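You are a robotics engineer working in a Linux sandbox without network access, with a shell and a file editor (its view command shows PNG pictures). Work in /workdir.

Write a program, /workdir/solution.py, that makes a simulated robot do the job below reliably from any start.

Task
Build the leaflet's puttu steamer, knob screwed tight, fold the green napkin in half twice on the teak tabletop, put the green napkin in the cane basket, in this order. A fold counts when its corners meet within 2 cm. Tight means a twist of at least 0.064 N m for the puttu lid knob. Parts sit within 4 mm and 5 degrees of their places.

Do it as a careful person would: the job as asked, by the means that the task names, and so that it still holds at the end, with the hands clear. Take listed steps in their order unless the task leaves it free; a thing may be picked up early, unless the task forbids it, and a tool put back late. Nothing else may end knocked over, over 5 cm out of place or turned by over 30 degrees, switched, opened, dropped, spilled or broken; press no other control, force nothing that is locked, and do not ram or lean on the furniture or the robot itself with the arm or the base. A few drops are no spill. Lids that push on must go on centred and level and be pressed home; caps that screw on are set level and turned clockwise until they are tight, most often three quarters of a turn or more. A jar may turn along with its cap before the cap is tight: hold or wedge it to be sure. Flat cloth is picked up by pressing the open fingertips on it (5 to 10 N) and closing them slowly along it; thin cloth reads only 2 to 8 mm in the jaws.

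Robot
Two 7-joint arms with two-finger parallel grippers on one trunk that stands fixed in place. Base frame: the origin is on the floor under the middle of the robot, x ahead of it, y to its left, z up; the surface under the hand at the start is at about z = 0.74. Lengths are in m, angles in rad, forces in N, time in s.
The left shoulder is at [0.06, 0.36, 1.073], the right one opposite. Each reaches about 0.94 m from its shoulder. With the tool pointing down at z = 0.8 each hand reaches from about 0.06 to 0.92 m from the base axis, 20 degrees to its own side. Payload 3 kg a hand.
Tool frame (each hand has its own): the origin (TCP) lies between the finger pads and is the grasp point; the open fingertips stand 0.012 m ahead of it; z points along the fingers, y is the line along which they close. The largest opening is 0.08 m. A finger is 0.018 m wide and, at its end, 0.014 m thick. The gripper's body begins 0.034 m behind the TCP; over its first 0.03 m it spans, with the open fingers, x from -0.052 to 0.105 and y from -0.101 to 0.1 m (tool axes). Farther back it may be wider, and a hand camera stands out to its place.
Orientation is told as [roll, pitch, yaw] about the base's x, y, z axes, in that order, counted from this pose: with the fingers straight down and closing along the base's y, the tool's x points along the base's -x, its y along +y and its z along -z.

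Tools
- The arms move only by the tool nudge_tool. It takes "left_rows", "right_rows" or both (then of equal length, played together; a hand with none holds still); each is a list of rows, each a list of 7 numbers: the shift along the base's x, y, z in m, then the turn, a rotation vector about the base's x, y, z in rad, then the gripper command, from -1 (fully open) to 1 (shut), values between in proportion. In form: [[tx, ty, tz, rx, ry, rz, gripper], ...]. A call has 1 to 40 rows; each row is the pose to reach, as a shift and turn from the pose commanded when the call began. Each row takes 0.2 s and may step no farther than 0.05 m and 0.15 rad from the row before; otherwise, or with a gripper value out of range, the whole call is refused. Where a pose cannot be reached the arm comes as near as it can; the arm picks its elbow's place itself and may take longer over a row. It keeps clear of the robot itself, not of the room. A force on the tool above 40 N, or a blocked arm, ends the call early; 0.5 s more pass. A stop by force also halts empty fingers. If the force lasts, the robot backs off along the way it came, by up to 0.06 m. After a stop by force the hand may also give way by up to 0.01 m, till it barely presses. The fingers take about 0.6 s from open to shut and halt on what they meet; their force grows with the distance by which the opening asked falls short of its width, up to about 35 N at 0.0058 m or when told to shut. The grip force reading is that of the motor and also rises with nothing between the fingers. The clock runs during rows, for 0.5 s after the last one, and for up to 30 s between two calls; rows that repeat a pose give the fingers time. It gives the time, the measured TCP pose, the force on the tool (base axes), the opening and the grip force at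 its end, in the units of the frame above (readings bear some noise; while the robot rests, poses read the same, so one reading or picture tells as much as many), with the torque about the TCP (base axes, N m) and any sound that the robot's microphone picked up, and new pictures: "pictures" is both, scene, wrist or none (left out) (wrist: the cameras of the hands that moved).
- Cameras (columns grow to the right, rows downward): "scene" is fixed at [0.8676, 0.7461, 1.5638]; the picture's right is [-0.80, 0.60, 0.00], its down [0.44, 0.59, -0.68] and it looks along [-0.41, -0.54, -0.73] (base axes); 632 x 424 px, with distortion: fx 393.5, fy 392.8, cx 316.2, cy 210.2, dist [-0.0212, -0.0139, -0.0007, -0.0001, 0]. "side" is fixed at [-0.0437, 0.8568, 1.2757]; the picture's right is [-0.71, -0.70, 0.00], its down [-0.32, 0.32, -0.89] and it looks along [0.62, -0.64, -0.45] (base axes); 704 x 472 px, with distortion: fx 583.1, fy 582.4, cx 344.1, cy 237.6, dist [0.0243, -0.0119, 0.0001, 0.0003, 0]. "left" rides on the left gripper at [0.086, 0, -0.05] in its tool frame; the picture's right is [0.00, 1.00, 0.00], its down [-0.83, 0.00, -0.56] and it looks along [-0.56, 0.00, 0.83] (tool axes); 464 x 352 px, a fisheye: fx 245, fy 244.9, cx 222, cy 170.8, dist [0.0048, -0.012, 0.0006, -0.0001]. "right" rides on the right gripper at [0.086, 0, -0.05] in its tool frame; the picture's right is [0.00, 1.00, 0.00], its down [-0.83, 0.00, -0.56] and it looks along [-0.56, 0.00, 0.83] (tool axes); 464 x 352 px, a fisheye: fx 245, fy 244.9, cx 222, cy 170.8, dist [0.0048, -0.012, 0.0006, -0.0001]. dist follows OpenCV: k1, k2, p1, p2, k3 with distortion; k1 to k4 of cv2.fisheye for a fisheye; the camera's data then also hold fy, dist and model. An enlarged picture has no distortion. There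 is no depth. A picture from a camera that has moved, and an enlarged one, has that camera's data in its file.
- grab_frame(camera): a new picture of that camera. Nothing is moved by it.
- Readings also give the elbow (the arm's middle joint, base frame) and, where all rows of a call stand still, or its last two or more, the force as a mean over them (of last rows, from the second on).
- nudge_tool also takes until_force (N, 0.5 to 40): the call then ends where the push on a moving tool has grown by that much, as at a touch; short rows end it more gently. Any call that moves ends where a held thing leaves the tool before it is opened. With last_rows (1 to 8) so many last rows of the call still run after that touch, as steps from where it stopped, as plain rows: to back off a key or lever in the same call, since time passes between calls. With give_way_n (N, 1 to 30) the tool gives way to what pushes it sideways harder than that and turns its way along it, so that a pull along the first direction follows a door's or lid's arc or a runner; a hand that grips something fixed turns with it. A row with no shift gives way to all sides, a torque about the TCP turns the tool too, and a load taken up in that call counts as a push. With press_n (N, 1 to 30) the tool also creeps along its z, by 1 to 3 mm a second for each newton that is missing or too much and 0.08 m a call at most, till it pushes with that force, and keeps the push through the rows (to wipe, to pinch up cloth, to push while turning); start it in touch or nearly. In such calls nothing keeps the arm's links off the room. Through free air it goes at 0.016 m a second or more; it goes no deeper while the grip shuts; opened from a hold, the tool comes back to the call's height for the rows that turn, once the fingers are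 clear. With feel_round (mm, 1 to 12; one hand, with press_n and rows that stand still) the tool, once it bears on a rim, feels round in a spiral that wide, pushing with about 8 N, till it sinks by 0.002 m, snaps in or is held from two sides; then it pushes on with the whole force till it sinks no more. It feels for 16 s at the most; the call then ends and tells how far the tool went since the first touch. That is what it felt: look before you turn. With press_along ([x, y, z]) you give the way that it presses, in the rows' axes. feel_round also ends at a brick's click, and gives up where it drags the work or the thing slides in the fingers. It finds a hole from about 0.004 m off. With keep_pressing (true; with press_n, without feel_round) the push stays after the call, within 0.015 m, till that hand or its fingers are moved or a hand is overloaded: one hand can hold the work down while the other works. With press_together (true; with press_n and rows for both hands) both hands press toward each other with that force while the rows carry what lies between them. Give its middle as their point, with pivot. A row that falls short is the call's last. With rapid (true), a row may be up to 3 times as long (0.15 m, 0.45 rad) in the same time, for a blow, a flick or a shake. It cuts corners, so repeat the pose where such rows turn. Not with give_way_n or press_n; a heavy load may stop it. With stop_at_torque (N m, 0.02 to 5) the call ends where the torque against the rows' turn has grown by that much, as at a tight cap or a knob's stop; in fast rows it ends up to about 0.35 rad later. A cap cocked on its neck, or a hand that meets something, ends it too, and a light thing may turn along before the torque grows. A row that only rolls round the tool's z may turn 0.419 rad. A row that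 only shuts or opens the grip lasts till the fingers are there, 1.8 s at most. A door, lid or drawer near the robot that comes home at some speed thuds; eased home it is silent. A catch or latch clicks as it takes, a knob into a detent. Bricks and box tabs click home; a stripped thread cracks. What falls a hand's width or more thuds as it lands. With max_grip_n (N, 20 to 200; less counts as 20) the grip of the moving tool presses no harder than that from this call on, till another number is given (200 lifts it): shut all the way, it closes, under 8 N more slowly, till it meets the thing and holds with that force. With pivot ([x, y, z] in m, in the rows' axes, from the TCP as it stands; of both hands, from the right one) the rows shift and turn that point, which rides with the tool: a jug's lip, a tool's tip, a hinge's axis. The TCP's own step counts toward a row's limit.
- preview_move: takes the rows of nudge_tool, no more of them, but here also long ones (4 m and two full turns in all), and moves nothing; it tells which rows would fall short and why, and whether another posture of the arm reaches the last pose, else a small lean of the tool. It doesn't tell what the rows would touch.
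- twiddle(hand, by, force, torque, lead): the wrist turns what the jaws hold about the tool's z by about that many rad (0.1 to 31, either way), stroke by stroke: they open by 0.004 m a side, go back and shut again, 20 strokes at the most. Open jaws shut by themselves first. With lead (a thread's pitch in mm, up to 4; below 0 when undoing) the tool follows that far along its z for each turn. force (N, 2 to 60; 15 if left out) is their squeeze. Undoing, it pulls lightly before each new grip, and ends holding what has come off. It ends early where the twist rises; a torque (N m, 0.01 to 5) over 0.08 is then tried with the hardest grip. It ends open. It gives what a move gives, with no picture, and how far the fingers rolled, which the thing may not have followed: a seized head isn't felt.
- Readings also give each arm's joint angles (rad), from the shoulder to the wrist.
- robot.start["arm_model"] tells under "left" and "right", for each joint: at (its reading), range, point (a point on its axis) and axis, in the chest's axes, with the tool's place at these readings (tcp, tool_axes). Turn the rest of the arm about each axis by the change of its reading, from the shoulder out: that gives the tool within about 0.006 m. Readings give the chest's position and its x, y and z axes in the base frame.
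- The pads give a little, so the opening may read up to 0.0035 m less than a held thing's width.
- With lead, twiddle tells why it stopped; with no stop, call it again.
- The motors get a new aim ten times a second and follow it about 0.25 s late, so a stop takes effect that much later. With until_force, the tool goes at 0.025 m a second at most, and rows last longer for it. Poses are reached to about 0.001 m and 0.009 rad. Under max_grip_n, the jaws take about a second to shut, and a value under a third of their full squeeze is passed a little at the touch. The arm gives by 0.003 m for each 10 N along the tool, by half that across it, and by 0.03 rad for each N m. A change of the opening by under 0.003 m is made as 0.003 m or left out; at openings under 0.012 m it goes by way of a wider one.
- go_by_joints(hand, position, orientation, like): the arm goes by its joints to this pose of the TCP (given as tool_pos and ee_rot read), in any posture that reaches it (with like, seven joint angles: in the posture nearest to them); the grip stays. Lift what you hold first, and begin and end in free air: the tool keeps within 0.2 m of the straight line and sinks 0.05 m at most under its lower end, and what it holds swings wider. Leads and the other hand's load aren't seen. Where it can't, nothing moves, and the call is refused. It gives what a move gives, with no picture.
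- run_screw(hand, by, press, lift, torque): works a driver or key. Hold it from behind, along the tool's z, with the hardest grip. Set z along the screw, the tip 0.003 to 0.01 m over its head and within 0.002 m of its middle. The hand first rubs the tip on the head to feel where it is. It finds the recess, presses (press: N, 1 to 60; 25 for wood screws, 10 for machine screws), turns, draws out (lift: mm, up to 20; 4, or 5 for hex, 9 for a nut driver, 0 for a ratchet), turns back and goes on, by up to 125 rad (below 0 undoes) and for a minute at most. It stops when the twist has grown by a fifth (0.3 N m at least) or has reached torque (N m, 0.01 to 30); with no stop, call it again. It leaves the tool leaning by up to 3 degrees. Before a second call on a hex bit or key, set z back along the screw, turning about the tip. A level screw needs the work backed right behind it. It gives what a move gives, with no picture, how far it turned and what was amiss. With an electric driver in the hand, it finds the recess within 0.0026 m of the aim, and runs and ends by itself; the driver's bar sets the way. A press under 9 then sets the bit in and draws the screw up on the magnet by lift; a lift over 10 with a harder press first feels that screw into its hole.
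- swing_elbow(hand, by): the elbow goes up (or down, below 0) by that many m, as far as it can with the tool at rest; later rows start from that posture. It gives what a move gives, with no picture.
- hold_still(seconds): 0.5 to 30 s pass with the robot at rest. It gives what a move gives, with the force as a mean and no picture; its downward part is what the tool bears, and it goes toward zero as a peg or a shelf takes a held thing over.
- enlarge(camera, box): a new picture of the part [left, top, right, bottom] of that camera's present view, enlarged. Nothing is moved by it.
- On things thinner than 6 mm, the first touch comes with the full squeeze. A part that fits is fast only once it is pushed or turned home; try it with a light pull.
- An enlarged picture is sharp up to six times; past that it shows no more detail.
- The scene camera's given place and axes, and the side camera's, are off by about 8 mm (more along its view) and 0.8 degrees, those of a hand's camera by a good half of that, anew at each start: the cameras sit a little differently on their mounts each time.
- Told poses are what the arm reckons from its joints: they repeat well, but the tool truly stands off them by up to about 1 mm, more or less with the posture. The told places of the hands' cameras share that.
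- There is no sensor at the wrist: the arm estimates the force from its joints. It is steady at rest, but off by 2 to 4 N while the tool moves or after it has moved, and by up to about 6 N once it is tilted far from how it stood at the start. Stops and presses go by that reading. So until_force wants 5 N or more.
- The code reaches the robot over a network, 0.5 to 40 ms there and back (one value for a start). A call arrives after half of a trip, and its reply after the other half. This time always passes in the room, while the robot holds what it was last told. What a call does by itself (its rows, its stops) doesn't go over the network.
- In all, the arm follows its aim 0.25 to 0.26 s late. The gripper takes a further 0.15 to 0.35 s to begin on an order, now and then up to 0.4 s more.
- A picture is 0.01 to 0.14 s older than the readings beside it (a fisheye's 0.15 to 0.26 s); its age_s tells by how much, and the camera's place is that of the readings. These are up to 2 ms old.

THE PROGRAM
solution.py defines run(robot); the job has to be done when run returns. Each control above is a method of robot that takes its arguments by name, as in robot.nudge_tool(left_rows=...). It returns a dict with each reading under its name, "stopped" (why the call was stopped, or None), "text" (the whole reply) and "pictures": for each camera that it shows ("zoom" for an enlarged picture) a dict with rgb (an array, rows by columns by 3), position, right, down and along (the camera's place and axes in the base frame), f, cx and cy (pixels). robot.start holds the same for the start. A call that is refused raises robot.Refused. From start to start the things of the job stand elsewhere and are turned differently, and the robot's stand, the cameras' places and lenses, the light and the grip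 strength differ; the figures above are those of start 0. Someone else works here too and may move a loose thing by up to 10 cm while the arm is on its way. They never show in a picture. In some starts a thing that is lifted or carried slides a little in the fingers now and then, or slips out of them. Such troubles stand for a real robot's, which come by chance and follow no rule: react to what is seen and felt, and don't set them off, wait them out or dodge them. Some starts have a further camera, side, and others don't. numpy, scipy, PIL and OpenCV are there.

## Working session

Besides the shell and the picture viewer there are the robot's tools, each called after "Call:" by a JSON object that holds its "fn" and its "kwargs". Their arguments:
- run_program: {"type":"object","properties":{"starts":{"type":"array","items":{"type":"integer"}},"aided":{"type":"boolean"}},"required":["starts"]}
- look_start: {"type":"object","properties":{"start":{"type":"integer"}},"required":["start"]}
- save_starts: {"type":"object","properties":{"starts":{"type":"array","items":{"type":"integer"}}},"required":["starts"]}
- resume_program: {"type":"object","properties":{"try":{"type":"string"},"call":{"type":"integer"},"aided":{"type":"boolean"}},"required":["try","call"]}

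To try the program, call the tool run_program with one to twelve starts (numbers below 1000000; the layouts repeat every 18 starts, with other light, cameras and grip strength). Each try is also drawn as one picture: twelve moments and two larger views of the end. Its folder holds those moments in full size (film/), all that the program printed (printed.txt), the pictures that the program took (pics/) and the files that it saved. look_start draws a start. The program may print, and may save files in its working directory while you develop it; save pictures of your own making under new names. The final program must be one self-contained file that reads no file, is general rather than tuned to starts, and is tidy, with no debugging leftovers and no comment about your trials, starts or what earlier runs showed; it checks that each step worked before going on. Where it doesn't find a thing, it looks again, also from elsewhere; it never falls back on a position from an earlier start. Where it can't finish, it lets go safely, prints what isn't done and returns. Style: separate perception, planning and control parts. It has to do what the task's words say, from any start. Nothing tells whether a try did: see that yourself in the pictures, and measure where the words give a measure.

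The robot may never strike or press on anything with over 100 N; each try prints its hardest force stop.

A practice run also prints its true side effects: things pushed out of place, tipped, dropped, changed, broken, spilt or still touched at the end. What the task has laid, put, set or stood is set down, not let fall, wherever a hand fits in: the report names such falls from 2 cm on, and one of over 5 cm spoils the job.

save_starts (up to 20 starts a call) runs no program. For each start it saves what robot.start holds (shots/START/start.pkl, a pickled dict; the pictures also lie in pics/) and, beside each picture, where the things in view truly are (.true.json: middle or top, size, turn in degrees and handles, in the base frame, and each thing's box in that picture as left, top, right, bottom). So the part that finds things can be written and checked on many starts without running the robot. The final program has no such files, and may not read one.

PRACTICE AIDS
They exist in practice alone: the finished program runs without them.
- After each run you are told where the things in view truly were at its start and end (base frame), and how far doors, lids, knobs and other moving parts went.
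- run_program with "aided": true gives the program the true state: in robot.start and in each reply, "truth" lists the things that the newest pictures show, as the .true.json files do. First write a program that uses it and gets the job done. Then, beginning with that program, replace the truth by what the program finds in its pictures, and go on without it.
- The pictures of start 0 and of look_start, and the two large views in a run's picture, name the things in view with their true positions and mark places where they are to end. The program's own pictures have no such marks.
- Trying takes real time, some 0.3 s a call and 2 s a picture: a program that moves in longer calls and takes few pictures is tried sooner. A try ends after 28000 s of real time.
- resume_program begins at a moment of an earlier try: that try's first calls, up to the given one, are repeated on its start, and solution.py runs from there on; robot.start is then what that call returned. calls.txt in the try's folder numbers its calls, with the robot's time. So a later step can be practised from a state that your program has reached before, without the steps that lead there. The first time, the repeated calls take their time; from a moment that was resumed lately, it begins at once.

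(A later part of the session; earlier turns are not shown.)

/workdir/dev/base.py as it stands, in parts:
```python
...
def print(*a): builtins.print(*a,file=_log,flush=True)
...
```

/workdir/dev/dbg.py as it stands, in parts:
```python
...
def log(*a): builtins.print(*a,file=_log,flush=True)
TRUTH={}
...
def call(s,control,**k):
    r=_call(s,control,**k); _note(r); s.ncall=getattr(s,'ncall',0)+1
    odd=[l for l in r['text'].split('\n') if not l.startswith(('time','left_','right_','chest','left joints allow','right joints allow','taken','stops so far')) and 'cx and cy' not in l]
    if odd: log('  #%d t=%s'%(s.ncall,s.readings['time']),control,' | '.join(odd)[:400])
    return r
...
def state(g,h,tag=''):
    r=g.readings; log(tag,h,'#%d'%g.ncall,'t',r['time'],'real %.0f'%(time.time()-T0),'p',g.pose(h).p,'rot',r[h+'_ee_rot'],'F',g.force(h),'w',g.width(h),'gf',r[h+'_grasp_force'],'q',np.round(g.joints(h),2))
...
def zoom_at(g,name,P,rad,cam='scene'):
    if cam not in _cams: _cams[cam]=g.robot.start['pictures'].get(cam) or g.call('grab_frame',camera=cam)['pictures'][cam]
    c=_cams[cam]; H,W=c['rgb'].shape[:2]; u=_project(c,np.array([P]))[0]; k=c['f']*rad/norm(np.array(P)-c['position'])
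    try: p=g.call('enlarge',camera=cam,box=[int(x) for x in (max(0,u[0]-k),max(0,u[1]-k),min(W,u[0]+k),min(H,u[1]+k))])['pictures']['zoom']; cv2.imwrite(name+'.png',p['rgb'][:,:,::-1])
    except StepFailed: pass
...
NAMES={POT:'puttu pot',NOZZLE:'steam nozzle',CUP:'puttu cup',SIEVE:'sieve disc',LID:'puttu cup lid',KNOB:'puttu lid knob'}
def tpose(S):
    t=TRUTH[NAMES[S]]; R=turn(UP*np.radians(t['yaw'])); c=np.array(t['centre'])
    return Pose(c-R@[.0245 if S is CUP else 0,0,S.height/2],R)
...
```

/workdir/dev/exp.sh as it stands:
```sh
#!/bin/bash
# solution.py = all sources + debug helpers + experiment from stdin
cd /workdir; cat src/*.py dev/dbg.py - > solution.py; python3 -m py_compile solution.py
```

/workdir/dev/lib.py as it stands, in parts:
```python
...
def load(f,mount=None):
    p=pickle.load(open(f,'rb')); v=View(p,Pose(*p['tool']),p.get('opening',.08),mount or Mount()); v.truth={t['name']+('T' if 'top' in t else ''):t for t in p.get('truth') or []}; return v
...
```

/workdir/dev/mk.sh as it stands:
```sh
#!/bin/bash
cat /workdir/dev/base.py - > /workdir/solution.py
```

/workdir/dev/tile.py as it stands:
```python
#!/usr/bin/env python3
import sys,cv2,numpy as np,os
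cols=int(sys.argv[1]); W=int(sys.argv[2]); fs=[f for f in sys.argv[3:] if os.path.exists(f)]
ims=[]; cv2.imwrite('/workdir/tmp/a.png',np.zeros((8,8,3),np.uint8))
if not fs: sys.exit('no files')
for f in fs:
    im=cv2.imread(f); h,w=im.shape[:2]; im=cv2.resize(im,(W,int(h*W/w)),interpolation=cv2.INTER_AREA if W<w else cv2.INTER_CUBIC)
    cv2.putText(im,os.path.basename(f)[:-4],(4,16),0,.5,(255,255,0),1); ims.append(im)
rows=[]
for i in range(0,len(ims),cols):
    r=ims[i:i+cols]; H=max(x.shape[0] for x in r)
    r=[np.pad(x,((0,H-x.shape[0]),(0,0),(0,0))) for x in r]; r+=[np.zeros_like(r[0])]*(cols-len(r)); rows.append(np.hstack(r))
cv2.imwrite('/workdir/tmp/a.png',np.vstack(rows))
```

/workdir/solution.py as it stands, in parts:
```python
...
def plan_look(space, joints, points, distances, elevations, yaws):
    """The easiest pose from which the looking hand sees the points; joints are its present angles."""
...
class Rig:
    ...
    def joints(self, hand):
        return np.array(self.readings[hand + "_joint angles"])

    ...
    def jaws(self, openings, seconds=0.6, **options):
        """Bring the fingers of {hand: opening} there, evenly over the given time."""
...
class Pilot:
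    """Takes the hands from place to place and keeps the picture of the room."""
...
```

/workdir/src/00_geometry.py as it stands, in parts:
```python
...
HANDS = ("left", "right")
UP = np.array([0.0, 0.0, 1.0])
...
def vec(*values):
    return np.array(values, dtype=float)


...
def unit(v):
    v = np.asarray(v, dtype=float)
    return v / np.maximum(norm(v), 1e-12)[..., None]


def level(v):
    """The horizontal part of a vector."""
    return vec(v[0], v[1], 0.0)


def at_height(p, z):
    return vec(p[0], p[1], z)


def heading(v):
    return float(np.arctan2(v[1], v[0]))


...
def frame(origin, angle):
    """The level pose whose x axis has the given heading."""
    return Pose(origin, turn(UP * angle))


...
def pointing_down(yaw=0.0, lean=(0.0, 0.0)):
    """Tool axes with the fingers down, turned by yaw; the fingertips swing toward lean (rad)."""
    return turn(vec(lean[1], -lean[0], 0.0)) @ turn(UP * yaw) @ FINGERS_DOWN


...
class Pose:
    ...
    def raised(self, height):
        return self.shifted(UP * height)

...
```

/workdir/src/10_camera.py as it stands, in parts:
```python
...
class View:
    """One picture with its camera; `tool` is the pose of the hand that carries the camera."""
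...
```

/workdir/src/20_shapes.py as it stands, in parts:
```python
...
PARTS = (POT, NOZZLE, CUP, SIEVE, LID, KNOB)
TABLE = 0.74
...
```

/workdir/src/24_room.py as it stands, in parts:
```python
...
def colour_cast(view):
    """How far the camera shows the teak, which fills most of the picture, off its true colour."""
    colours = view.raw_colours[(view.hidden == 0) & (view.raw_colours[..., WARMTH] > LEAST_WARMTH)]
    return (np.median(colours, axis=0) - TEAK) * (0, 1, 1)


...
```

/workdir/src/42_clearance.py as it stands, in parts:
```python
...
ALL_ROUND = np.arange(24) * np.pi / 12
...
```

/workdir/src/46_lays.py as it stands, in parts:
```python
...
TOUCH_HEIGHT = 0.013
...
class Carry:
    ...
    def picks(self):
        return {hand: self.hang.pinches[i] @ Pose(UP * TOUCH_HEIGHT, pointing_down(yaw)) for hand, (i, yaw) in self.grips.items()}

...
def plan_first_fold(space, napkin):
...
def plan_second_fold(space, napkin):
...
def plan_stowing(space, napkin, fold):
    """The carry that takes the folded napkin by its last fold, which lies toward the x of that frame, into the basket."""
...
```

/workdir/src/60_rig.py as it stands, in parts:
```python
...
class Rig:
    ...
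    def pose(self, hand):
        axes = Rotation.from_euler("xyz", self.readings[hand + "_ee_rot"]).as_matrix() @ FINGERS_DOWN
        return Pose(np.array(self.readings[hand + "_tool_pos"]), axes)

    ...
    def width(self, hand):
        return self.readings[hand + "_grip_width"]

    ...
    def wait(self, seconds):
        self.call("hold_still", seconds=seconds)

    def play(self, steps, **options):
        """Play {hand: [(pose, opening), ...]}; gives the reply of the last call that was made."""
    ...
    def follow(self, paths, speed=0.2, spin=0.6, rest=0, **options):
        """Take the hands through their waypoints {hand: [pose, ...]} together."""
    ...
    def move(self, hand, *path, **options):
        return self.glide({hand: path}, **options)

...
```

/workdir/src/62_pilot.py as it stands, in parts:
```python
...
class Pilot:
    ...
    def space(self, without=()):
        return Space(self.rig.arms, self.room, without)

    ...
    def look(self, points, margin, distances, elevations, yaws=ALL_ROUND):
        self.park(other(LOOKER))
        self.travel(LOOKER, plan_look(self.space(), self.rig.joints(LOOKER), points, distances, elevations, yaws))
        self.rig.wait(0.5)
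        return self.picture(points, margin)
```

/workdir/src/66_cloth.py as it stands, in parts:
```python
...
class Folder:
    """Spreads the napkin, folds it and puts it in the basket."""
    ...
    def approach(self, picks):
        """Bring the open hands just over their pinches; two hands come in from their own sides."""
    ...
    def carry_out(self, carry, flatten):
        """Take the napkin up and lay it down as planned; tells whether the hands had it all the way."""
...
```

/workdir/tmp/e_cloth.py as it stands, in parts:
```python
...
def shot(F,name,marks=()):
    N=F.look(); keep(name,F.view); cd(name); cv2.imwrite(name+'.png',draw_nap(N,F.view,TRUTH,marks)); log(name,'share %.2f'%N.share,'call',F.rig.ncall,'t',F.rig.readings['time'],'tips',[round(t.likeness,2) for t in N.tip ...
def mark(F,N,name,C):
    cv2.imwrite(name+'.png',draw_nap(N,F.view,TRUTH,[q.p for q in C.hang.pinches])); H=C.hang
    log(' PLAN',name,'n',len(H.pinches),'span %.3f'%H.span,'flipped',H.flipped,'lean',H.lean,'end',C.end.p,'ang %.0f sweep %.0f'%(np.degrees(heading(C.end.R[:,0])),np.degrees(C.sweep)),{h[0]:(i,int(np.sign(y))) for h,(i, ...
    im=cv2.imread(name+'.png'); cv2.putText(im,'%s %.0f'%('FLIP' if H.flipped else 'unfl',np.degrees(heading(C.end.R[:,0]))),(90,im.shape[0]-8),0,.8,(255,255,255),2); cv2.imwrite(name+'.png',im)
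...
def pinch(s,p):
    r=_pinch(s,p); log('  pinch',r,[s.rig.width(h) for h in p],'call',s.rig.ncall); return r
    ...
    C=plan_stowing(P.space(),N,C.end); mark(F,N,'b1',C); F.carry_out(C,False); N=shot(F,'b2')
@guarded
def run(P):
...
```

```bash
cd /workdir && cat >> dev/dbg.py <<'E'
MOUNTS={0:[2.9876,1.4418,-8.177,-3.4633,8.7234,-6.437],9:[1.3115,-3.3736,-0.9683,4.4994,5.7444,-6.6817],16:[-1.2902,-1.0868,-0.8929,4.8179,5.7674,-9.5578],
 3:[3.0389,-3.4791,9.8144,0.3116,3.2005,-8.8994],4:[-0.5712,-1.561,0.1891,3.3877,9.2752,-4.4285]}
def restore(P,s,cast=None):
    g=P.rig; R=P.room; g.call('grab_frame',camera='scene'); o=View(g.call('grab_frame',camera='left')['pictures']['left'],g.pose('left'),g.width('left'),P.mount)
    P.mount.cast=colour_cast(o) if cast is None else np.array(cast); P.mount.error=np.array(MOUNTS[s] if isinstance(s,int) else s)/1000
    t=TRUTH['teak tabletopT']['top']; R.front=t[0]-.39; R.ends=(t[1]-.7775,t[1]+.7775)
    def fp(n,off): t=TRUTH[n]; return frame(at_height(t['centre'],TABLE),np.radians(t['yaw']+off))
    R.board=fp('yellow prep board',90); R.basket=fp('cane basket',90); R.leaflet=fp('puttu steamer leaflet',90)@frame(vec(-.0965,0,0),0)
    R.parts={S:tpose(S) for S in PARTS if NAMES[S] in TRUTH}; R.napkin=np.array(TRUTH['green napkin']['corners'])*[1,1,0]+[0,0,TABLE]
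    log('restored',list(TRUTH),P.mount.cast)
def closeup(P,name,p,d=.2,el=.5,r=.06,yaws=ALL_ROUND):
    try: v=P.look(np.array([p]),r,(d,d+.04),(el,el+.15,el+.3),yaws); cv2.imwrite(name+'.png',v.rgb[:,:,::-1])
    except StepFailed as e: log('closeup',name,e)
E
python3 - <<'E'
s=open('/workdir/tmp/e_cloth.py').read()
s=s[:s.index('@guarded')]
open('/workdir/tmp/c_common.py','w').write(s)
E
cat tmp/c_common.py - <<'E' | dev/exp.sh
def corners(P,tag,idx=range(4)):
    c=np.array(TRUTH['green napkin']['own_corners'])
    for i in idx: closeup(P,'%s_c%d'%(tag,i),at_height(c[i],.745))
_app=Folder.approach
def two(g,tag):
    for h in HANDS: state(g,h,tag); log('   elbow',g.readings[h+'_elbow'])
def pinch2(s,picks):
    g=s.rig; two(g,'over'); zoom_at(g,'over%d'%g.ncall,g.pose('left').p+UP*.15,.3)
    g.follow({h:[p.raised(.004)] for h,p in picks.items()},speed=.12); two(g,'down'); log('want',[p.p for p in picks.values()]); zoom_at(g,'down%d'%g.ncall,g.pose('left').p+UP*.15,.3)
    try: zoom_at(g,'side%d'%g.ncall,g.pose('left').p+UP*.15,.3,'side')
    except Exception: pass
    return pinch(s,picks)
@guarded
def run(P):
    g=P.rig; t=g.readings['time']; F=Folder(P)
    if abs(t-322.6)<3:
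        for h in HANDS: g.opening[h]=0.
        two(g,'start'); zoom_at(g,'z0',g.pose('left').p+UP*.1,.3)
        for k in range(3):
            r=g.play({h:[(g.pose(h),.016*(k+1))]*2 for h in HANDS},press_n=4); two(g,'press%d'%k); log(r['text'][:600])
        zoom_at(g,'z1',g.pose('left').p+UP*.1,.3); return
    if abs(t-277.2)<3:
        restore(P,0); shot(F,'a'); corners(P,'a'); return
    restore(P,9); N=shot(F,'a'); corners(P,'a'); Folder.pinch=pinch2
    C=plan_first_fold(P.space(),N); mark(F,N,'a',C); F.carry_out(C,False); N=shot(F,'b0'); corners(P,'b0',(0,2))
    C=plan_second_fold(P.space(),N); mark(F,N,'b0',C); F.carry_out(C,False); N=shot(F,'b1'); corners(P,'b1',(0,))
    C=plan_stowing(P.space(),N,C.end); mark(F,N,'b1',C); F.carry_out(C,False); N=shot(F,'b2')
E
```

```text
(no output)
```

Call:
{"fn": "resume_program", "kwargs": {"try": "028_start9", "call": 126, "aided": true}}

```text
start 9: the program ran to its end; ended at 351 s after 2 calls; force stops 0; side effects: none; picture: runs/029_start9/film.png
truly, at the start (base frame, m): puttu pot middle [0.572, 0.367, 0.799], turned 49.0 degrees; steam nozzle middle [0.427, 0.366, 0.772], turned 94.0 degrees; sieve disc middle [0.71, 0.441, 0.764], turned 108.0 degrees; puttu cup lid middle [0.626, 0.566, 0.77], turned -162.0 degrees; puttu cup middle [0.486, 0.523, 0.781], turned -176.0 degrees; puttu lid knob middle [0.378, 0.434, 0.759], turned -135.0 degrees; green napkin middle [0.516, 0.071, 0.76], its own corners [[0.542, 0.069, 0.741], [0.518, 0.167, 0.741], [0.463, 0.123, 0.759], [0.549, -0.071, 0.741]], 21% lying open; teak tabletop top [0.735, 0.103, 0.74], turned -90.0 degrees; cane basket top [0.532, -0.24, 0.745], turned -88.0 degrees; cane basket middle [0.532, -0.24, 0.757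], turned -88.0 degrees; yellow prep board middle [0.546, 0.455, 0.745], turned -86.0 degrees
truly, at the end (base frame, m): puttu pot middle [0.443, 0.783, 0.789], turned 47.0 degrees; steam nozzle middle [0.427, 0.366, 0.772], turned 94.0 degrees; sieve disc middle [0.71, 0.441, 0.764], turned 108.0 degrees; puttu cup lid middle [0.626, 0.566, 0.77], turned -162.0 degrees; puttu cup middle [0.486, 0.523, 0.781], turned -176.0 degrees; puttu lid knob middle [0.378, 0.434, 0.759], turned -135.0 degrees; green napkin middle [0.553, 0.118, 0.742], its own corners [[0.705, 0.313, 0.749], [0.368, 0.269, 0.741], [0.407, -0.079, 0.741], [0.736, -0.026, 0.743]], 95% lying open; teak tabletop top [0.735, 0.103, 0.74], turned -90.0 degrees; cane basket top [0.532, -0.24, 0.745], turned -88.0 degrees
```

Call:
{"fn": "resume_program", "kwargs": {"try": "028_start16", "call": 116, "aided": true}}

```text
start 16: the program ran to its end; ended at 327 s after 6 calls; force stops 0; side effects: green napkin is still touched; picture: runs/030_start16/film.png
truly, at the start (base frame, m): puttu pot middle [0.469, 0.363, 0.799], turned 178.0 degrees; steam nozzle middle [0.337, 0.349, 0.772], turned -133.0 degrees; sieve disc middle [0.649, 0.443, 0.764], turned 110.0 degrees; puttu cup lid middle [0.576, 0.571, 0.77], turned 149.0 degrees; puttu cup middle [0.404, 0.566, 0.781], turned -74.0 degrees; puttu lid knob middle [0.32, 0.468, 0.759], turned -145.0 degrees; green napkin middle [0.502, 0.124, 0.765], its own corners [[0.527, 0.111, 0.741], [0.502, 0.224, 0.741], [0.442, 0.183, 0.774], [0.534, -0.045, 0.743]], 21% lying open; teak tabletop top [0.685, 0.103, 0.74], turned -90.0 degrees; cane basket top [0.502, -0.266, 0.745], turned -87.0 degrees; yellow prep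 board middle [0.489, 0.456, 0.745], turned -87.0 degrees; puttu steamer leaflet middle [0.822, 0.495, 0.873], turned -87.0 degrees; cane basket middle [0.502, -0.266, 0.757], turned -87.0 degrees
truly, at the end (base frame, m): puttu pot middle [0.51, 0.786, 0.789], turned 178.0 degrees; steam nozzle middle [0.337, 0.349, 0.772], turned -133.0 degrees; sieve disc middle [0.649, 0.443, 0.764], turned 110.0 degrees; puttu cup lid middle [0.576, 0.571, 0.77], turned 149.0 degrees; puttu cup middle [0.404, 0.566, 0.781], turned -74.0 degrees; puttu lid knob middle [0.32, 0.468, 0.759], turned -145.0 degrees; green napkin middle [0.494, 0.013, 0.743], its own corners [[0.316, 0.174, 0.742], [0.655, 0.185, 0.741], [0.678, -0.144, 0.744], [0.371, -0.124, 0.748]], 88% lying open; teak tabletop top [0.685, 0.103, 0.74], turned -90.0 degrees; cane basket top [0.502, -0.266, 0.745], turned -87.0 degrees; cane basket middle [0.502, -0.266, 0.757], turned -87.0 degrees; yellow prep board middle [0.489, 0.456, 0.745], turned -87.0 degrees
```

Call:
{"fn": "resume_program", "kwargs": {"try": "028_start0", "call": 96, "aided": true}}

```text
start 0: the program ran to its end; ended at 277 s after 2 calls; force stops 1, the hardest at 40 N; side effects: none; picture: runs/031_start0/film.png
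truly, at the start (base frame, m): puttu pot middle [0.541, 0.308, 0.799], turned -25.0 degrees; steam nozzle middle [0.374, 0.277, 0.772], turned 92.0 degrees; sieve disc middle [0.659, 0.395, 0.764], turned 101.0 degrees; puttu cup lid middle [0.563, 0.477, 0.77], turned -167.0 degrees; puttu cup middle [0.405, 0.494, 0.781], turned 59.0 degrees; puttu lid knob middle [0.397, 0.352, 0.759], turned -100.0 degrees; green napkin middle [0.493, -0.021, 0.764], its own corners [[0.524, -0.028, 0.741], [0.47, 0.065, 0.741], [0.427, 0.028, 0.757], [0.575, -0.16, 0.754]], 18% lying open; teak tabletop top [0.685, 0.003, 0.74], turned -90.0 degrees; cane basket top [0.485, -0.307, 0.745], turned -97.0 degrees; yellow prep board middle [0.497, 0.361, 0.745], turned -88.0 degrees; puttu steamer leaflet middle [0.845, 0.402, 0.873], turned -75.0 degrees; cane basket middle [0.485, -0.307, 0.757], turned -97.0 degrees
truly, at the end (base frame, m): puttu pot middle [0.54, 0.693, 0.789], turned -25.0 degrees; steam nozzle middle [0.374, 0.277, 0.772], turned 92.0 degrees; sieve disc middle [0.659, 0.395, 0.764], turned 101.0 degrees; puttu cup lid middle [0.563, 0.477, 0.77], turned -167.0 degrees; puttu cup middle [0.405, 0.494, 0.781], turned 59.0 degrees; puttu lid knob middle [0.397, 0.352, 0.759], turned -100.0 degrees; green napkin middle [0.574, 0.006, 0.742], its own corners [[0.735, -0.177, 0.744], [0.425, -0.15, 0.761], [0.409, 0.182, 0.741], [0.747, 0.168, 0.756]], 94% lying open; teak tabletop top [0.685, 0.003, 0.74], turned -90.0 degrees; cane basket top [0.485, -0.307, 0.745], turned -97.0 degrees; cane basket middle [0.485, -0.307, 0.757], turned -97.0 degrees
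```

```bash
ls -dt /workdir/runs/* | head -4
```

```text
/workdir/runs/031_start0
/workdir/runs/030_start16
/workdir/runs/029_start9
/workdir/runs/028_start9
```

```bash
cd /workdir && tail -5 runs/029_start9/log.txt; tail -5 runs/031_start0/log.txt; cat runs/030_start16/log.txt | cut -c1-260
```

```text
    def fp(n,off): t=TRUTH[n]; return frame(at_height(t['centre'],TABLE),np.radians(t['yaw']+off))
                     ~~~~~^^^
KeyError: 'yellow prep board'

end t 350.7 real 1057
    def fp(n,off): t=TRUTH[n]; return frame(at_height(t['centre'],TABLE),np.radians(t['yaw']+off))
                     ~~~~~^^^
KeyError: 'yellow prep board'

end t 277.3 real 863
start left #0 t 322.6 real 743 p [0.3405 0.1889 0.7572] rot [0.009, -0.005, -1.438] F [-1.3 -3.1  0.4] w 0.0019 gf 26.7 q [ 0.53  0.3  -0.05  2.88 -0.27 -0.05 -0.69]
   elbow [0.211, 0.2762, 1.3501]
start right #0 t 322.6 real 743 p [ 0.3802 -0.1106  0.7576] rot [-0.002, 0.004, 1.705] F [-0.1  3.2 -2.3] w 0.0023 gf 30.1 q [ 0.65  0.38  0.    2.65 -0.04  0.11 -1.01]
   elbow [0.2129, -0.243, 1.337]
press0 left #3 t 324.0 real 751 p [0.3415 0.189  0.7556] rot [0.006, 0.003, -1.438] F [-2.2 -0.4 -0.5] w 0.016 gf 0.0 q [ 0.53  0.31 -0.05  2.87 -0.27 -0.04 -0.69]
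   elbow [0.212, 0.2751, 1.349]
press0 right #3 t 324.0 real 751 p [ 0.3807 -0.1113  0.7556] rot [-0.002, 0.004, 1.696] F [-1.1  1.4 -1.3] w 0.0161 gf 0.1 q [ 0.65  0.38  0.    2.65 -0.04  0.11 -1.01]
   elbow [0.214, -0.2419, 1.335]
time: 324.0
left_tool_pos: [0.3415, 0.189, 0.7556]
left_ee_rot: [0.006, 0.003, -1.438]
left_wrist_force: [-2.2, -0.4, -0.5]
left_mean force: [-1.86, -0.3, -0.34]
left_wrist_torque: [0.1, -0.12, 0.04]
left_grip_width: 0.016
left_grasp_force: 0.0
left_joint angles: [0.534, 0.309, -0.052, 2.869, -0.269, -0.04, -0.686]
left_elbow: [0.212, 0.2751, 1.349]
right_tool_pos: [0.3807, -0.1113, 0.7556]
right_ee_rot: [-0.002, 0.004, 1.696]
right_wrist_force: [-1.1, 1.4, -1.3]
right_mean force: [-1.28, 0.81, -1.25]
right_wrist_torque: [-0.1, -0.15, -0.09]
right_grip_width: 0.0161
right_grasp_force: 0.1
righ
press1 left #4 t 325.4 real 754 p [0.3414 0.1888 0.7525] rot [0.004, -0.003, -1.438] F [-2.6 -0.5  6.1] w 0.0319 gf 0.1 q [ 0.52  0.32 -0.04  2.87 -0.27 -0.05 -0.69]
   elbow [0.2169, 0.274, 1.3462]
press1 right #4 t 325.4 real 754 p [ 0.3806 -0.1115  0.7537] rot [-0.002, 0.004, 1.696] F [-0.5  2.2 -1.4] w 0.0321 gf 0.1 q [ 0.65  0.39  0.    2.65 -0.04  0.1  -1.01]
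   elbow [0.2159, -0.2409, 1.3341]
time: 325.4
left_tool_pos: [0.3414, 0.1888, 0.7525]
left_ee_rot: [0.004, -0.003, -1.438]
left_wrist_force: [-2.6, -0.5, 6.1]
left_mean force: [-2.27, -0.11, 3.96]
left_wrist_torque: [0.12, 0.1, 0.1]
left_grip_width: 0.0319
left_grasp_force: 0.1
left_joint angles: [0.522, 0.323, -0.045, 2.866, -0.272, -0.054, -0.688]
left_elbow: [0.2169, 0.274, 1.3462]
right_tool_pos: [0.3806, -0.1115, 0.7537]
right_ee_rot: [-0.002, 0.004, 1.696]
right_wrist_force: [-0.5, 2.2, -1.4]
right_mean force: [-0.8, 1.78, -1.41]
right_wrist_torque: [-0.12, -0.05, -0.08]
right_grip_width: 0.0321
right_grasp_force: 0.1
ri
press2 left #5 t 326.7 real 758 p [0.3416 0.1887 0.7524] rot [0.0, 0.0, -1.44] F [-1.6  0.7  6.4] w 0.0479 gf 0.0 q [ 0.51  0.32 -0.04  2.86 -0.27 -0.04 -0.69]
   elbow [0.2169, 0.2749, 1.346]
press2 right #5 t 326.7 real 758 p [ 0.3808 -0.1113  0.7534] rot [-0.007, 0.002, 1.697] F [-0.5  0.7  2.9] w 0.0481 gf 0.0 q [ 0.66  0.39 -0.    2.65 -0.04  0.1  -1.  ]
   elbow [0.216, -0.2401, 1.334]
time: 326.7
left_tool_pos: [0.3416, 0.1887, 0.7524]
left_ee_rot: [0.0, 0.0, -1.44]
left_wrist_force: [-1.6, 0.7, 6.4]
left_mean force: [-1.46, 0.67, 5.83]
left_wrist_torque: [0.16, 0.14, 0.09]
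left_grip_width: 0.0479
left_grasp_force: 0.0
left_joint angles: [0.513, 0.323, -0.038, 2.862, -0.274, -0.045, -0.689]
left_elbow: [0.2169, 0.2749, 1.346]
right_tool_pos: [0.3808, -0.1113, 0.7534]
right_ee_rot: [-0.007, 0.002, 1.697]
right_wrist_force: [-0.5, 0.7, 2.9]
right_mean force: [-0.3, 1.71, 1.28]
right_wrist_torque: [-0.03, -0.09, -0.09]
right_grip_width: 0.0481
right_grasp_force: 0.0
right_join
end t 326.7 real 759
```

```bash
cd /workdir && python3 - <<'E'
s=open('dev/dbg.py').read()
a=s.index('MOUNTS={'); b=s.index('def closeup')
s=s[:a]+'''def restore(P,s):
    g=P.rig; R=P.room; D=SAVED[s]; TRUTH.update({k:v for k,v in D['truth'].items() if k not in TRUTH})
    P.mount.cast=np.array(D['cast']); P.mount.error=np.array(D['error'])
    t=TRUTH['teak tabletopT']['top']; R.front=t[0]-.39; R.ends=(t[1]-.7775,t[1]+.7775)
    def fp(n,off): t=TRUTH[n]; return frame(at_height(t['centre'],TABLE),np.radians(t['yaw']+off))
    R.board=fp('yellow prep board',90); R.basket=fp('cane basket',90); R.leaflet=fp('puttu steamer leaflet',90)@frame(vec(-.0965,0,0),0)
    R.parts={S:tpose(S) for S in PARTS if NAMES[S] in TRUTH}; c=np.array(TRUTH['green napkin']['corners']+TRUTH['green napkin']['own_corners']); R.napkin=c*[1,1,0]+[0,0,TABLE]
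'''+s[b:]
open('dev/dbg.py','w').write(s)
E
cat > dev/saved.py <<'E'
# usage: saved.py key=file.vw ... -> prints SAVED={...}
import sys,pickle
out={}
for a in sys.argv[1:]:
    k,f=a.split('='); d=pickle.load(open(f,'rb'))
    out[int(k)]={'cast':d['cast'].tolist(),'error':d['error'].tolist(),'truth':d['truth']}
print('SAVED=',repr(out))
E
python3 dev/saved.py 9=runs/028_start9/a6.vw 0=runs/028_start0/a4.vw 16=runs/028_start16/a6.vw > tmp/saved.py; python3 - <<'E'
exec(open('/workdir/tmp/saved.py').read())
for k in SAVED: print(k,{n:(t.get('centre')) for n,t in SAVED[k]['truth'].items()})
E
python3 - <<'E'
s=open('/workdir/solution.py').read()
open('/workdir/tmp/e1.py','w').write(s[s.index('def corners(P,tag'):].replace('''        for k in range(3):
            r=g.play({h:[(g.pose(h),.016*(k+1))]*2 for h in HANDS},press_n=4); two(g,'press%d'%k); log(r['text'][:600])
''','''        r=g.jaws({h:.05 for h in HANDS},1.4,press_n=4); two(g,'press')
'''))
E
cat tmp/saved.py tmp/c_common.py tmp/e1.py | dev/exp.sh; cd tmp && python3 - <<'E'
import sys,pickle
src=open('/workdir/solution.py').read(); exec(src)
class FR:
    Refused=KeyError
    start=pickle.load(open('/workdir/shots/9/start.pkl','rb'))
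P=Pilot(FR()); restore(P,9); print(P.room.board,P.room.leaflet,P.room.front,P.room.ends)
t=time.time(); print(plan_look(P.space(),P.rig.joints('left'),np.array([[.705,.313,.745]]),(.2,.24),(.5,.65,.8),ALL_ROUND),time.time()-t)
E
```

```text
9 {'puttu pot': [0.443, 0.783, 0.789], 'steam nozzle': [0.427, 0.366, 0.772], 'sieve disc': [0.71, 0.441, 0.764], 'puttu cup lid': [0.626, 0.566, 0.77], 'puttu cup': [0.486, 0.523, 0.781], 'puttu lid knob': [0.378, 0.434, 0.759], 'green napkin': [0.553, 0.118, 0.742], 'teak tabletopT': None, 'cane basketT': None, 'cane basket': [0.532, -0.24, 0.757], 'yellow prep board': [0.546, 0.455, 0.745], 'puttu steamer leaflet': [0.931, 0.477, 0.873]}
0 {'puttu pot': [0.54, 0.693, 0.789], 'steam nozzle': [0.374, 0.277, 0.772], 'sieve disc': [0.659, 0.395, 0.764], 'puttu cup lid': [0.563, 0.477, 0.77], 'puttu cup': [0.405, 0.494, 0.781], 'puttu lid knob': [0.397, 0.352, 0.759], 'green napkin': [0.574, 0.006, 0.742], 'teak tabletopT': None, 'cane basketT': None, 'yellow prep board': [0.497, 0.361, 0.745], 'puttu steamer leaflet': [0.845, 0.402, 0.873], 'cane basket': [0.485, -0.307, 0.757]}
16 {'puttu pot': [0.51, 0.786, 0.789], 'steam nozzle': [0.337, 0.349, 0.772], 'sieve disc': [0.649, 0.443, 0.764], 'puttu cup lid': [0.576, 0.571, 0.77], 'puttu cup': [0.404, 0.566, 0.781], 'puttu lid knob': [0.32, 0.468, 0.759], 'green napkin': [0.494, 0.012, 0.743], 'teak tabletopT': None, 'cane basketT': None, 'yellow prep board': [0.489, 0.456, 0.745], 'puttu steamer leaflet': [0.822, 0.495, 0.873], 'cane basket': [0.502, -0.266, 0.757], 'rice cake steamer leaflet': [0.984, 0.103, 1.553]}
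Pose(p=array([0.546, 0.455, 0.74 ]), R=array([[ 0.9976, -0.0698,  0.    ],
       [ 0.0698,  0.9976,  0.    ],
       [ 0.    ,  0.    ,  1.    ]])) Pose(p=array([0.835 , 0.4871, 0.74  ]), R=array([[ 0.9945,  0.1045,  0.    ],
       [-0.1045,  0.9945,  0.    ],
       [ 0.    ,  0.    ,  1.    ]])) 0.345 (-0.6745, 0.8805)
Pose(p=array([0.6505, 0.3675, 0.8555]), R=array([[-0.5525,  0.7071,  0.4413],
       [ 0.5525,  0.7071, -0.4413],
       [-0.624 ,  0.    , -0.7814]])) 0.08783411979675293
```

Call:
{"fn": "resume_program", "kwargs": {"try": "028_start9", "call": 126, "aided": true}}

```text
start 9: the program ran to its end; ended at 509 s after 113 calls; force stops 0; side effects: none; picture: runs/032_start9/film.png
truly, at the start (base frame, m): puttu pot middle [0.572, 0.367, 0.799], turned 49.0 degrees; steam nozzle middle [0.427, 0.366, 0.772], turned 94.0 degrees; sieve disc middle [0.71, 0.441, 0.764], turned 108.0 degrees; puttu cup lid middle [0.626, 0.566, 0.77], turned -162.0 degrees; puttu cup middle [0.486, 0.523, 0.781], turned -176.0 degrees; puttu lid knob middle [0.378, 0.434, 0.759], turned -135.0 degrees; green napkin middle [0.516, 0.071, 0.76], its own corners [[0.542, 0.069, 0.741], [0.518, 0.167, 0.741], [0.463, 0.123, 0.759], [0.549, -0.071, 0.741]], 21% lying open; teak tabletop top [0.735, 0.103, 0.74], turned -90.0 degrees; cane basket top [0.532, -0.24, 0.745], turned -88.0 degrees; cane basket middle [0.532, -0.24, 0.757], turned -88.0 degrees; yellow prep board middle [0.546, 0.455, 0.745], turned -86.0 degrees
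truly, at the end (base frame, m): puttu pot middle [0.443, 0.783, 0.789], turned 47.0 degrees; steam nozzle middle [0.427, 0.366, 0.772], turned 94.0 degrees; sieve disc middle [0.71, 0.441, 0.764], turned 108.0 degrees; puttu cup lid middle [0.626, 0.566, 0.77], turned -162.0 degrees; puttu cup middle [0.486, 0.523, 0.781], turned -176.0 degrees; puttu lid knob middle [0.378, 0.434, 0.759], turned -135.0 degrees; green napkin middle [0.526, -0.225, 0.757], its own corners [[0.477, -0.34, 0.746], [0.456, -0.201, 0.754], [0.432, -0.19, 0.761], [0.473, -0.333, 0.754]], 26% lying open; teak tabletop top [0.735, 0.103, 0.74], turned -90.0 degrees; cane basket top [0.532, -0.24, 0.745], turned -88.0 degrees; cane basket middle [0.532, -0.24, 0.757], turned -88.0 degrees
```

```bash
cd /workdir; d=$(ls -dt runs/* | head -1); echo $d; cut -c1-250 $d/log.txt; ls $d
```

```text
runs/032_start9
a dist {'01': 340, '02': 492, '03': 340, '12': 350, '13': 472, '23': 333} [[0.705, 0.313, 0.749], [0.368, 0.269, 0.741], [0.407, -0.079, 0.741], [0.736, -0.026, 0.743]]
a share 0.93 call 7 t 355.1 tips [np.float64(0.86), np.float64(0.93), np.float64(0.91), np.float64(0.84)]
 PLAN a n 2 span 0.327 flipped False lean 0.0 end [0.537 0.152 0.74 ] ang 120 sweep -66 {'r': (0, -1), 'l': (1, -1)}
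over left #34 t 383.2 real 49 p [0.5325 0.2796 0.8233] rot [-0.002, -0.002, 1.684] F [ 0.9  0.2 -0.1] w 0.0497 gf 0.1 q [ 0.1   0.28  0.06  2.46 -0.05  0.39  1.89]
   elbow [0.2261, 0.3379, 1.3531]
over right #34 t 383.2 real 49 p [ 0.5696 -0.0451  0.8226] rot [0.002, 0.0, 1.682] F [-2.2 -2.4  0.5] w 0.05 gf 0.0 q [ 0.49  0.53  0.06  2.03 -0.05  0.59 -1.09]
   elbow [0.261, -0.2461, 1.3042]
down left #37 t 384.4 real 53 p [0.5326 0.2799 0.7568] rot [0.003, 0.003, 1.683] F [ 1.6 -1.   0.8] w 0.0497 gf 0.0 q [ 0.2   0.48 -0.02  2.42  0.06  0.25  1.8 ]
   elbow [0.274, 0.318, 1.3161]
down right #37 t 384.4 real 53 p [ 0.5698 -0.0457  0.7585] rot [-0.005, -0.002, 1.684] F [-1.1 -0.7  0.2] w 0.05 gf 0.0 q [ 0.5   0.67  0.05  2.   -0.07  0.47 -1.08]
   elbow [0.2869, -0.2312, 1.2691]
want [array([ 0.5696, -0.0455,  0.753 ]), array([0.5328, 0.2798, 0.753 ])]
  pinch True [0.0021, 0.0019] call 43
b0 dist {'01': 9, '02': 358, '03': 343, '12': 353, '13': 339, '23': 15} [[0.772, 0.103, 0.753], [0.766, 0.105, 0.746], [0.458, -0.068, 0.748], [0.472, -0.064, 0.75]]
b0 share 0.49 call 53 t 412.2 tips [np.float64(0.69), np.float64(0.91), np.float64(0.4), np.float64(0.42)]
 PLAN b0 n 2 span 0.148 flipped False lean 0.0 end [0.5731 0.1198 0.74  ] ang 15 sweep -14 {'l': (0, -1), 'r': (1, 1)}
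over left #68 t 432.1 real 200 p [0.538  0.1473 0.8228] rot [-0.002, -0.002, -1.07] F [0.5 0.3 0.4] w 0.05 gf 0.0 q [ 0.26  0.38  0.15  2.31 -0.12  0.46 -0.57]
   elbow [0.2421, 0.299, 1.3371]
over right #68 t 432.1 real 200 p [0.6103 0.018  0.8228] rot [0.0, 0.002, 2.082] F [ 1.2 -1.9  0.2] w 0.05 gf 0.1 q [ 0.57  0.69  0.04  1.73 -0.04  0.72 -1.45]
   elbow [0.282, -0.2149, 1.2639]
down left #70 t 433.3 real 206 p [0.539  0.1477 0.7571] rot [-0.003, 0.002, -1.061] F [0.6 0.6 0.1] w 0.05 gf 0.1 q [ 0.29  0.55  0.11  2.26 -0.16  0.34 -0.53]
   elbow [0.2819, 0.2851, 1.3]
down right #70 t 433.3 real 206 p [0.61   0.0189 0.7575] rot [-0.002, 0.002, 2.082] F [-0.2 -2.1 -0.6] w 0.05 gf 0.1 q [ 0.56  0.82  0.04  1.69 -0.05  0.62 -1.44]
   elbow [0.301, -0.203, 1.2272]
want [array([0.5386, 0.1475, 0.753 ]), array([0.6102, 0.0185, 0.753 ])]
  pinch True [0.0027, 0.0095] call 75
b1 dist {'01': 110, '02': 119, '03': 11, '12': 40, '13': 115, '23': 125} [[0.454, 0.008, 0.741], [0.429, 0.115, 0.741], [0.391, 0.109, 0.75], [0.461, 0.005, 0.749]]
b1 share 0.27 call 86 t 460.8 tips [np.float64(0.87), np.float64(0.31)]
 PLAN b1 n 2 span 0.162 flipped False lean 0.0 end [ 0.597  -0.2377  0.745 ] ang 2 sweep -13 {'l': (0, -1), 'r': (1, 1)}
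over left #95 t 472.1 real 371 p [0.549 0.211 0.823] rot [0.002, 0.007, -1.309] F [0.9 0.1 0. ] w 0.05 gf 0.0 q [ 0.25  0.35  0.04  2.35 -0.05  0.44 -0.98]
   elbow [0.2391, 0.3111, 1.3419]
over right #95 t 472.1 real 371 p [0.5909 0.0546 0.8242] rot [0.0, 0.001, 1.833] F [ 0.5 -2.1 -0.5] w 0.0496 gf 0.1 q [ 0.62  0.7   0.04  1.7  -0.04  0.74 -1.14]
   elbow [0.2751, -0.201, 1.26]
down left #97 t 473.3 real 376 p [0.5497 0.2114 0.7575] rot [0.0, -0.004, -1.309] F [ 0.5 -0.4  0.8] w 0.05 gf 0.0 q [ 0.24  0.52  0.04  2.31 -0.06  0.3  -0.98]
   elbow [0.2818, 0.3011, 1.3051]
down right #97 t 473.3 real 376 p [0.591  0.0554 0.7561] rot [-0.002, 0.001, 1.833] F [ 0.2 -0.3  0.8] w 0.0496 gf 0.1 q [ 0.62  0.84  0.04  1.66 -0.06  0.64 -1.13]
   elbow [0.294, -0.1878, 1.2219]
want [array([0.549 , 0.2114, 0.753 ]), array([0.5908, 0.0551, 0.753 ])]
  pinch True [0.005, 0.0045] call 102
b2 dist {'01': 141, '02': 157, '03': 11, '12': 27, '13': 133, '23': 149} [[0.477, -0.34, 0.746], [0.456, -0.201, 0.754], [0.432, -0.19, 0.761], [0.473, -0.333, 0.754]]
b2 share 0.26 call 113 t 508.7 tips [np.float64(0.91), np.float64(0.46)]
end t 508.7 real 554
a.png
a.vw
a_c0.png
a_c1.png
a_c2.png
a_c3.png
b0.png
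b0.vw
b0_c0.png
b0_c2.png
b1.png
b1.vw
b1_c0.png
b2.png
b2.vw
calls.txt
down37.png
down70.png
down97.png
film
film.png
log.txt
over34.png
over68.png
over95.png
pics
printed.txt
side38.png
side71.png
side98.png
solution.py
```

```bash
cd /workdir/runs/032_start9; python3 ../../dev/tile.py 4 400 a_c0.png a_c1.png a_c2.png a_c3.png b0.png b0_c0.png b0_c2.png down70.png b1.png b1_c0.png b2.png side71.png; ls ../../tmp/a.png
```

```text
../../tmp/a.png
```

View /workdir/tmp/a.png

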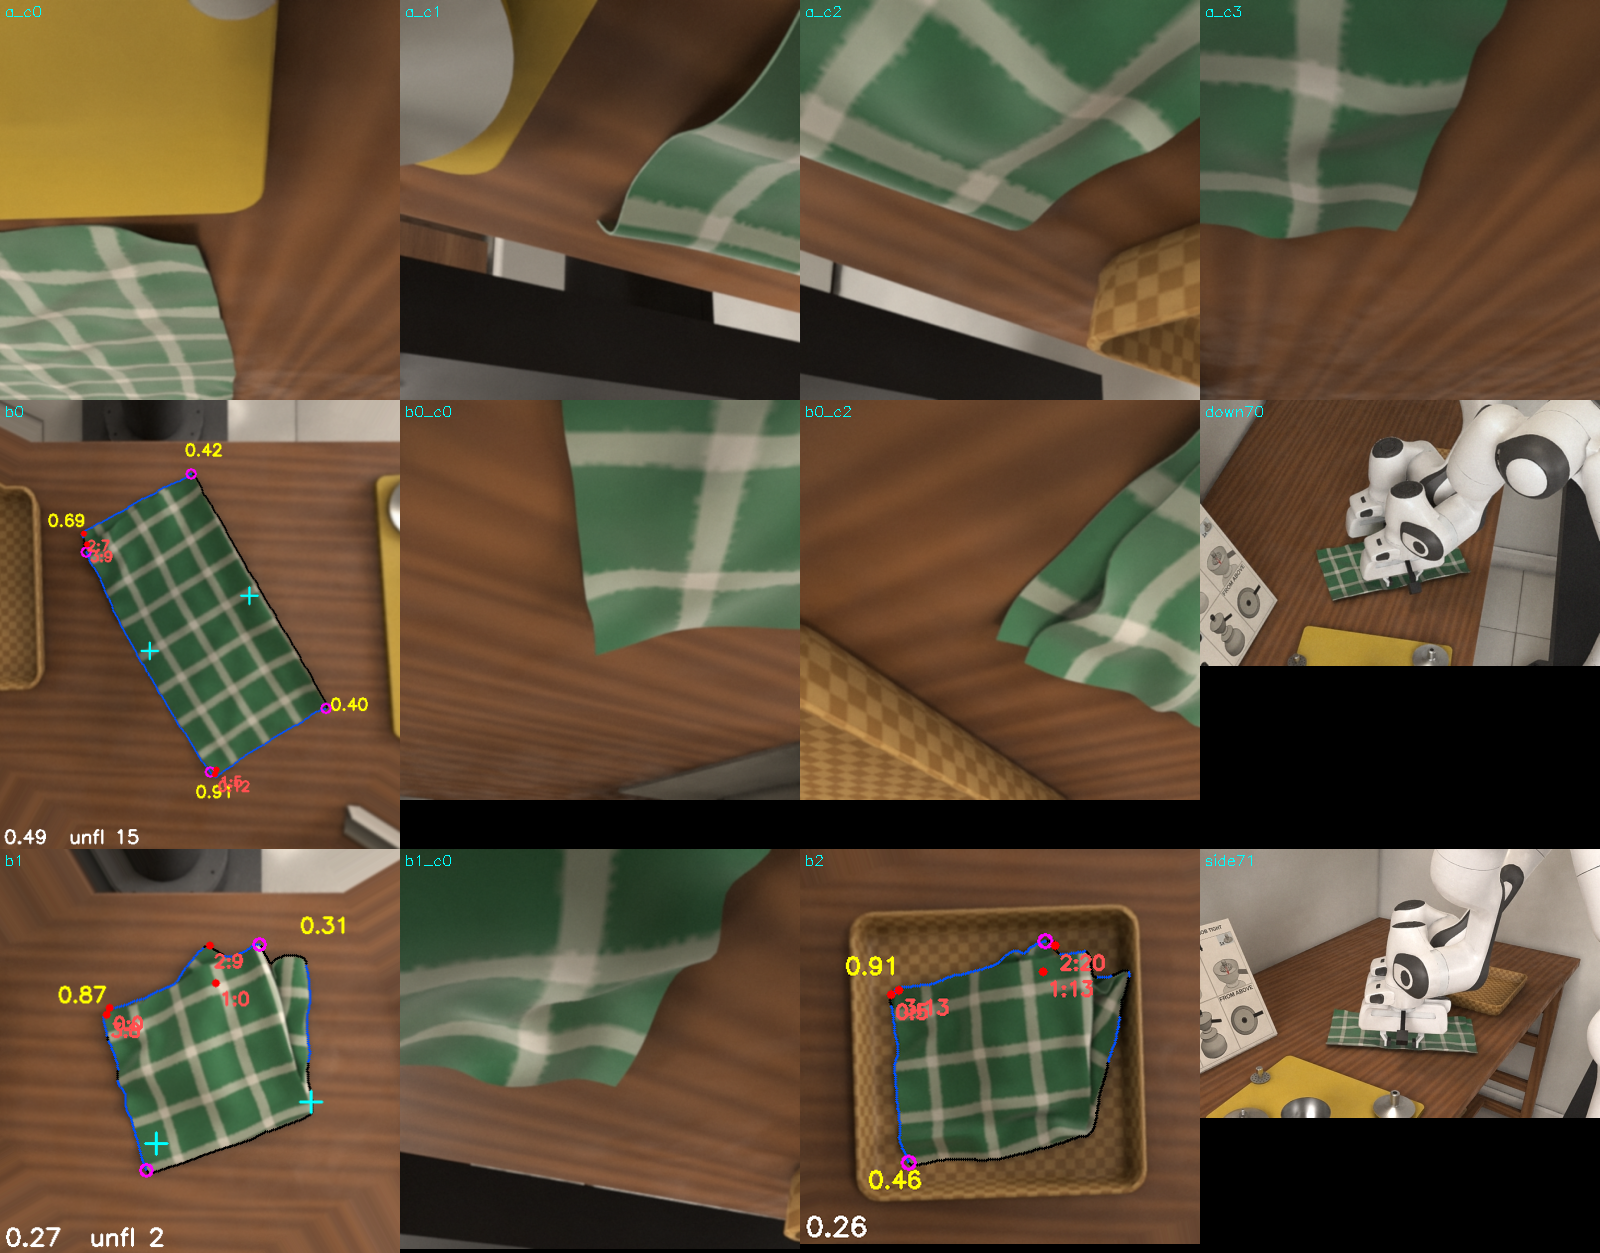

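```bash
cd /workdir && grep -i -h -E "pinch|width| w " runs/025*/log.txt | cut -c1-160 | head -20; sed -n '176,181p' runs/032_start9/calls.txt
cat > tmp/e2.py <<'E'
def hem_frame():
    c=np.array(TRUTH['green napkin']['own_corners']); a=(c[0]+c[1])/2; b=(c[2]+c[3])/2; m=at_height((a+b)/2,TABLE)
    inward=unit(np.cross(UP,level(a-b))); inward*=np.sign(inward@(np.array(TRUTH['green napkin']['centre'])-m))
    return m,unit(level(a-b)),inward
def wrist(g,h,name):
    g.wait(.5); p=g.call('enlarge',camera=h,box=[140,160,304,324])['pictures']['zoom']; cv2.imwrite(name+'.png',cv2.putText(p['rgb'][:,:,::-1].copy(),'%.1f'%(1000*g.width(h)),(10,450),0,1.5,(0,255,255),3))
@guarded
def run(P):
    g=P.rig; F=Folder(P); g.call('grab_frame',camera='left'); restore(P,9); m,along,inward=hem_frame(); h='right'; first=True
    for k,(pos,opening,force,inset,secs) in enumerate(TRIALS):
        pick=Pose(m+pos*along+inset*inward+UP*TOUCH_HEIGHT,pointing_down(heading(inward)))
        if first: F.approach({h:pick}); first=False
        g.opening[h]=opening; g.move(h,pick.raised(.03)); g.move(h,pick.raised(.005),speed=.1)
        g.jaws({h:opening},.6,press_n=force); z=g.pose(h).p[2]; g.jaws({h:0.},secs,press_n=force); w=g.width(h); z2=g.pose(h).p[2]
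        g.follow({h:[pick.raised(.025)]},speed=.08); wrist(g,h,'t%d'%k); log(k,pos,opening,force,inset,secs,'z',z,z2,'w',w,g.width(h))
        g.follow({h:[pick.raised(.0)]},speed=.08); g.jaws({h:opening},.8); g.follow({h:[pick.raised(.04)]})
E
(echo 'TRIALS=[(0,.036,7,.018,1.4),(-.1,.036,7,.018,1.4),(.1,.036,7,.018,1.4),(0,.05,7,.018,1.4),(-.1,.05,7,.018,1.4),(.1,.05,7,.018,1.4)]'; cat tmp/saved.py tmp/c_common.py tmp/e2.py) | dev/exp.sh
```

```text
pinch left #7 t 231.3 real 24 p [0.5467 0.2276 0.754 ] rot [0.007, -0.002, -1.595] F [-1.5  0.2  6.7] T [0.02, 0.01, -0.01] w 0.0025 gf 33.9 q [ 0.222  0.522  0
pinch right #7 t 231.3 real 24 p [ 0.5378 -0.0726  0.7539] rot [-0.007, -0.003, 1.544] F [-1.7  1.9  7. ] T [-0.3, -0.01, -0.1] w 0.0021 gf 23.8 q [ 0.497  0.60
pinch left #28 t 274.6 real 150 p [0.482  0.1209 0.7544] rot [0.005, 0.0, -1.224] F [-0.7 -1.3  6.9] T [0.01, 0.07, -0.04] w 0.0025 gf 34.1 q [ 0.283  0.503  0.
pinch right #28 t 274.6 real 150 p [ 0.5275 -0.0027  0.7541] rot [-0.003, -0.004, 1.916] F [-1.8  0.1  6.5] T [0.17, -0.09, -0.03] w 0.0089 gf 9.7 q [ 0.604  0.
pinch left #50 t 321.2 real 292 p [0.5637 0.1715 0.7543] rot [-0.002, -0.002, -1.565] F [-0.4 -0.5  6.3] T [0.01, 0.16, 0.03] w 0.0029 gf 25.0 q [ 0.056  0.599 
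pinch right #50 t 321.2 real 292 p [0.5642 0.0265 0.7555] rot [-0.002, -0.009, 1.567] F [0.3 1.6 7.2] T [0.13, 0.05, -0.1] w 0.0089 gf 10.3 q [ 0.618  0.754  0.
176 411.2 s go_by_joints
177 412.2 s hold_still
178 412.2 s grab_frame
179 412.2 s enlarge
180 415.7 s go_by_joints
181 416.4 s nudge_tool
```

Call:
{"fn": "resume_program", "kwargs": {"try": "032_start9", "call": 179, "aided": true}}

```text
start 9: the program ran to its end; ended at 543 s after 64 calls; force stops 0; side effects: none; picture: runs/033_start9/film.png
truly, at the start (base frame, m): puttu pot middle [0.572, 0.367, 0.799], turned 49.0 degrees; steam nozzle middle [0.427, 0.366, 0.772], turned 94.0 degrees; sieve disc middle [0.71, 0.441, 0.764], turned 108.0 degrees; puttu cup lid middle [0.626, 0.566, 0.77], turned -162.0 degrees; puttu cup middle [0.486, 0.523, 0.781], turned -176.0 degrees; puttu lid knob middle [0.378, 0.434, 0.759], turned -135.0 degrees; green napkin middle [0.516, 0.071, 0.76], its own corners [[0.542, 0.069, 0.741], [0.518, 0.167, 0.741], [0.463, 0.123, 0.759], [0.549, -0.071, 0.741]], 21% lying open; teak tabletop top [0.735, 0.103, 0.74], turned -90.0 degrees; cane basket top [0.532, -0.24, 0.745], turned -88.0 degrees; cane basket middle [0.532, -0.24, 0.757], turned -88.0 degrees; yellow prep board middle [0.546, 0.455, 0.745], turned -86.0 degrees
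truly, at the end (base frame, m): puttu pot middle [0.443, 0.783, 0.789], turned 47.0 degrees; steam nozzle middle [0.427, 0.366, 0.772], turned 94.0 degrees; sieve disc middle [0.71, 0.441, 0.764], turned 108.0 degrees; puttu cup lid middle [0.626, 0.566, 0.77], turned -162.0 degrees; puttu cup middle [0.486, 0.523, 0.781], turned -176.0 degrees; puttu lid knob middle [0.378, 0.434, 0.759], turned -135.0 degrees; green napkin middle [0.59, 0.067, 0.745], its own corners [[0.745, 0.038, 0.741], [0.752, 0.07, 0.745], [0.495, -0.087, 0.749], [0.508, -0.077, 0.745]], 46% lying open; teak tabletop top [0.735, 0.103, 0.74], turned -90.0 degrees; cane basket top [0.532, -0.24, 0.745], turned -88.0 degrees; cane basket middle [0.532, -0.24, 0.757], turned -88.0 degrees; yellow prep board middle [0.546, 0.455, 0.745], turned -86.0 degrees
```

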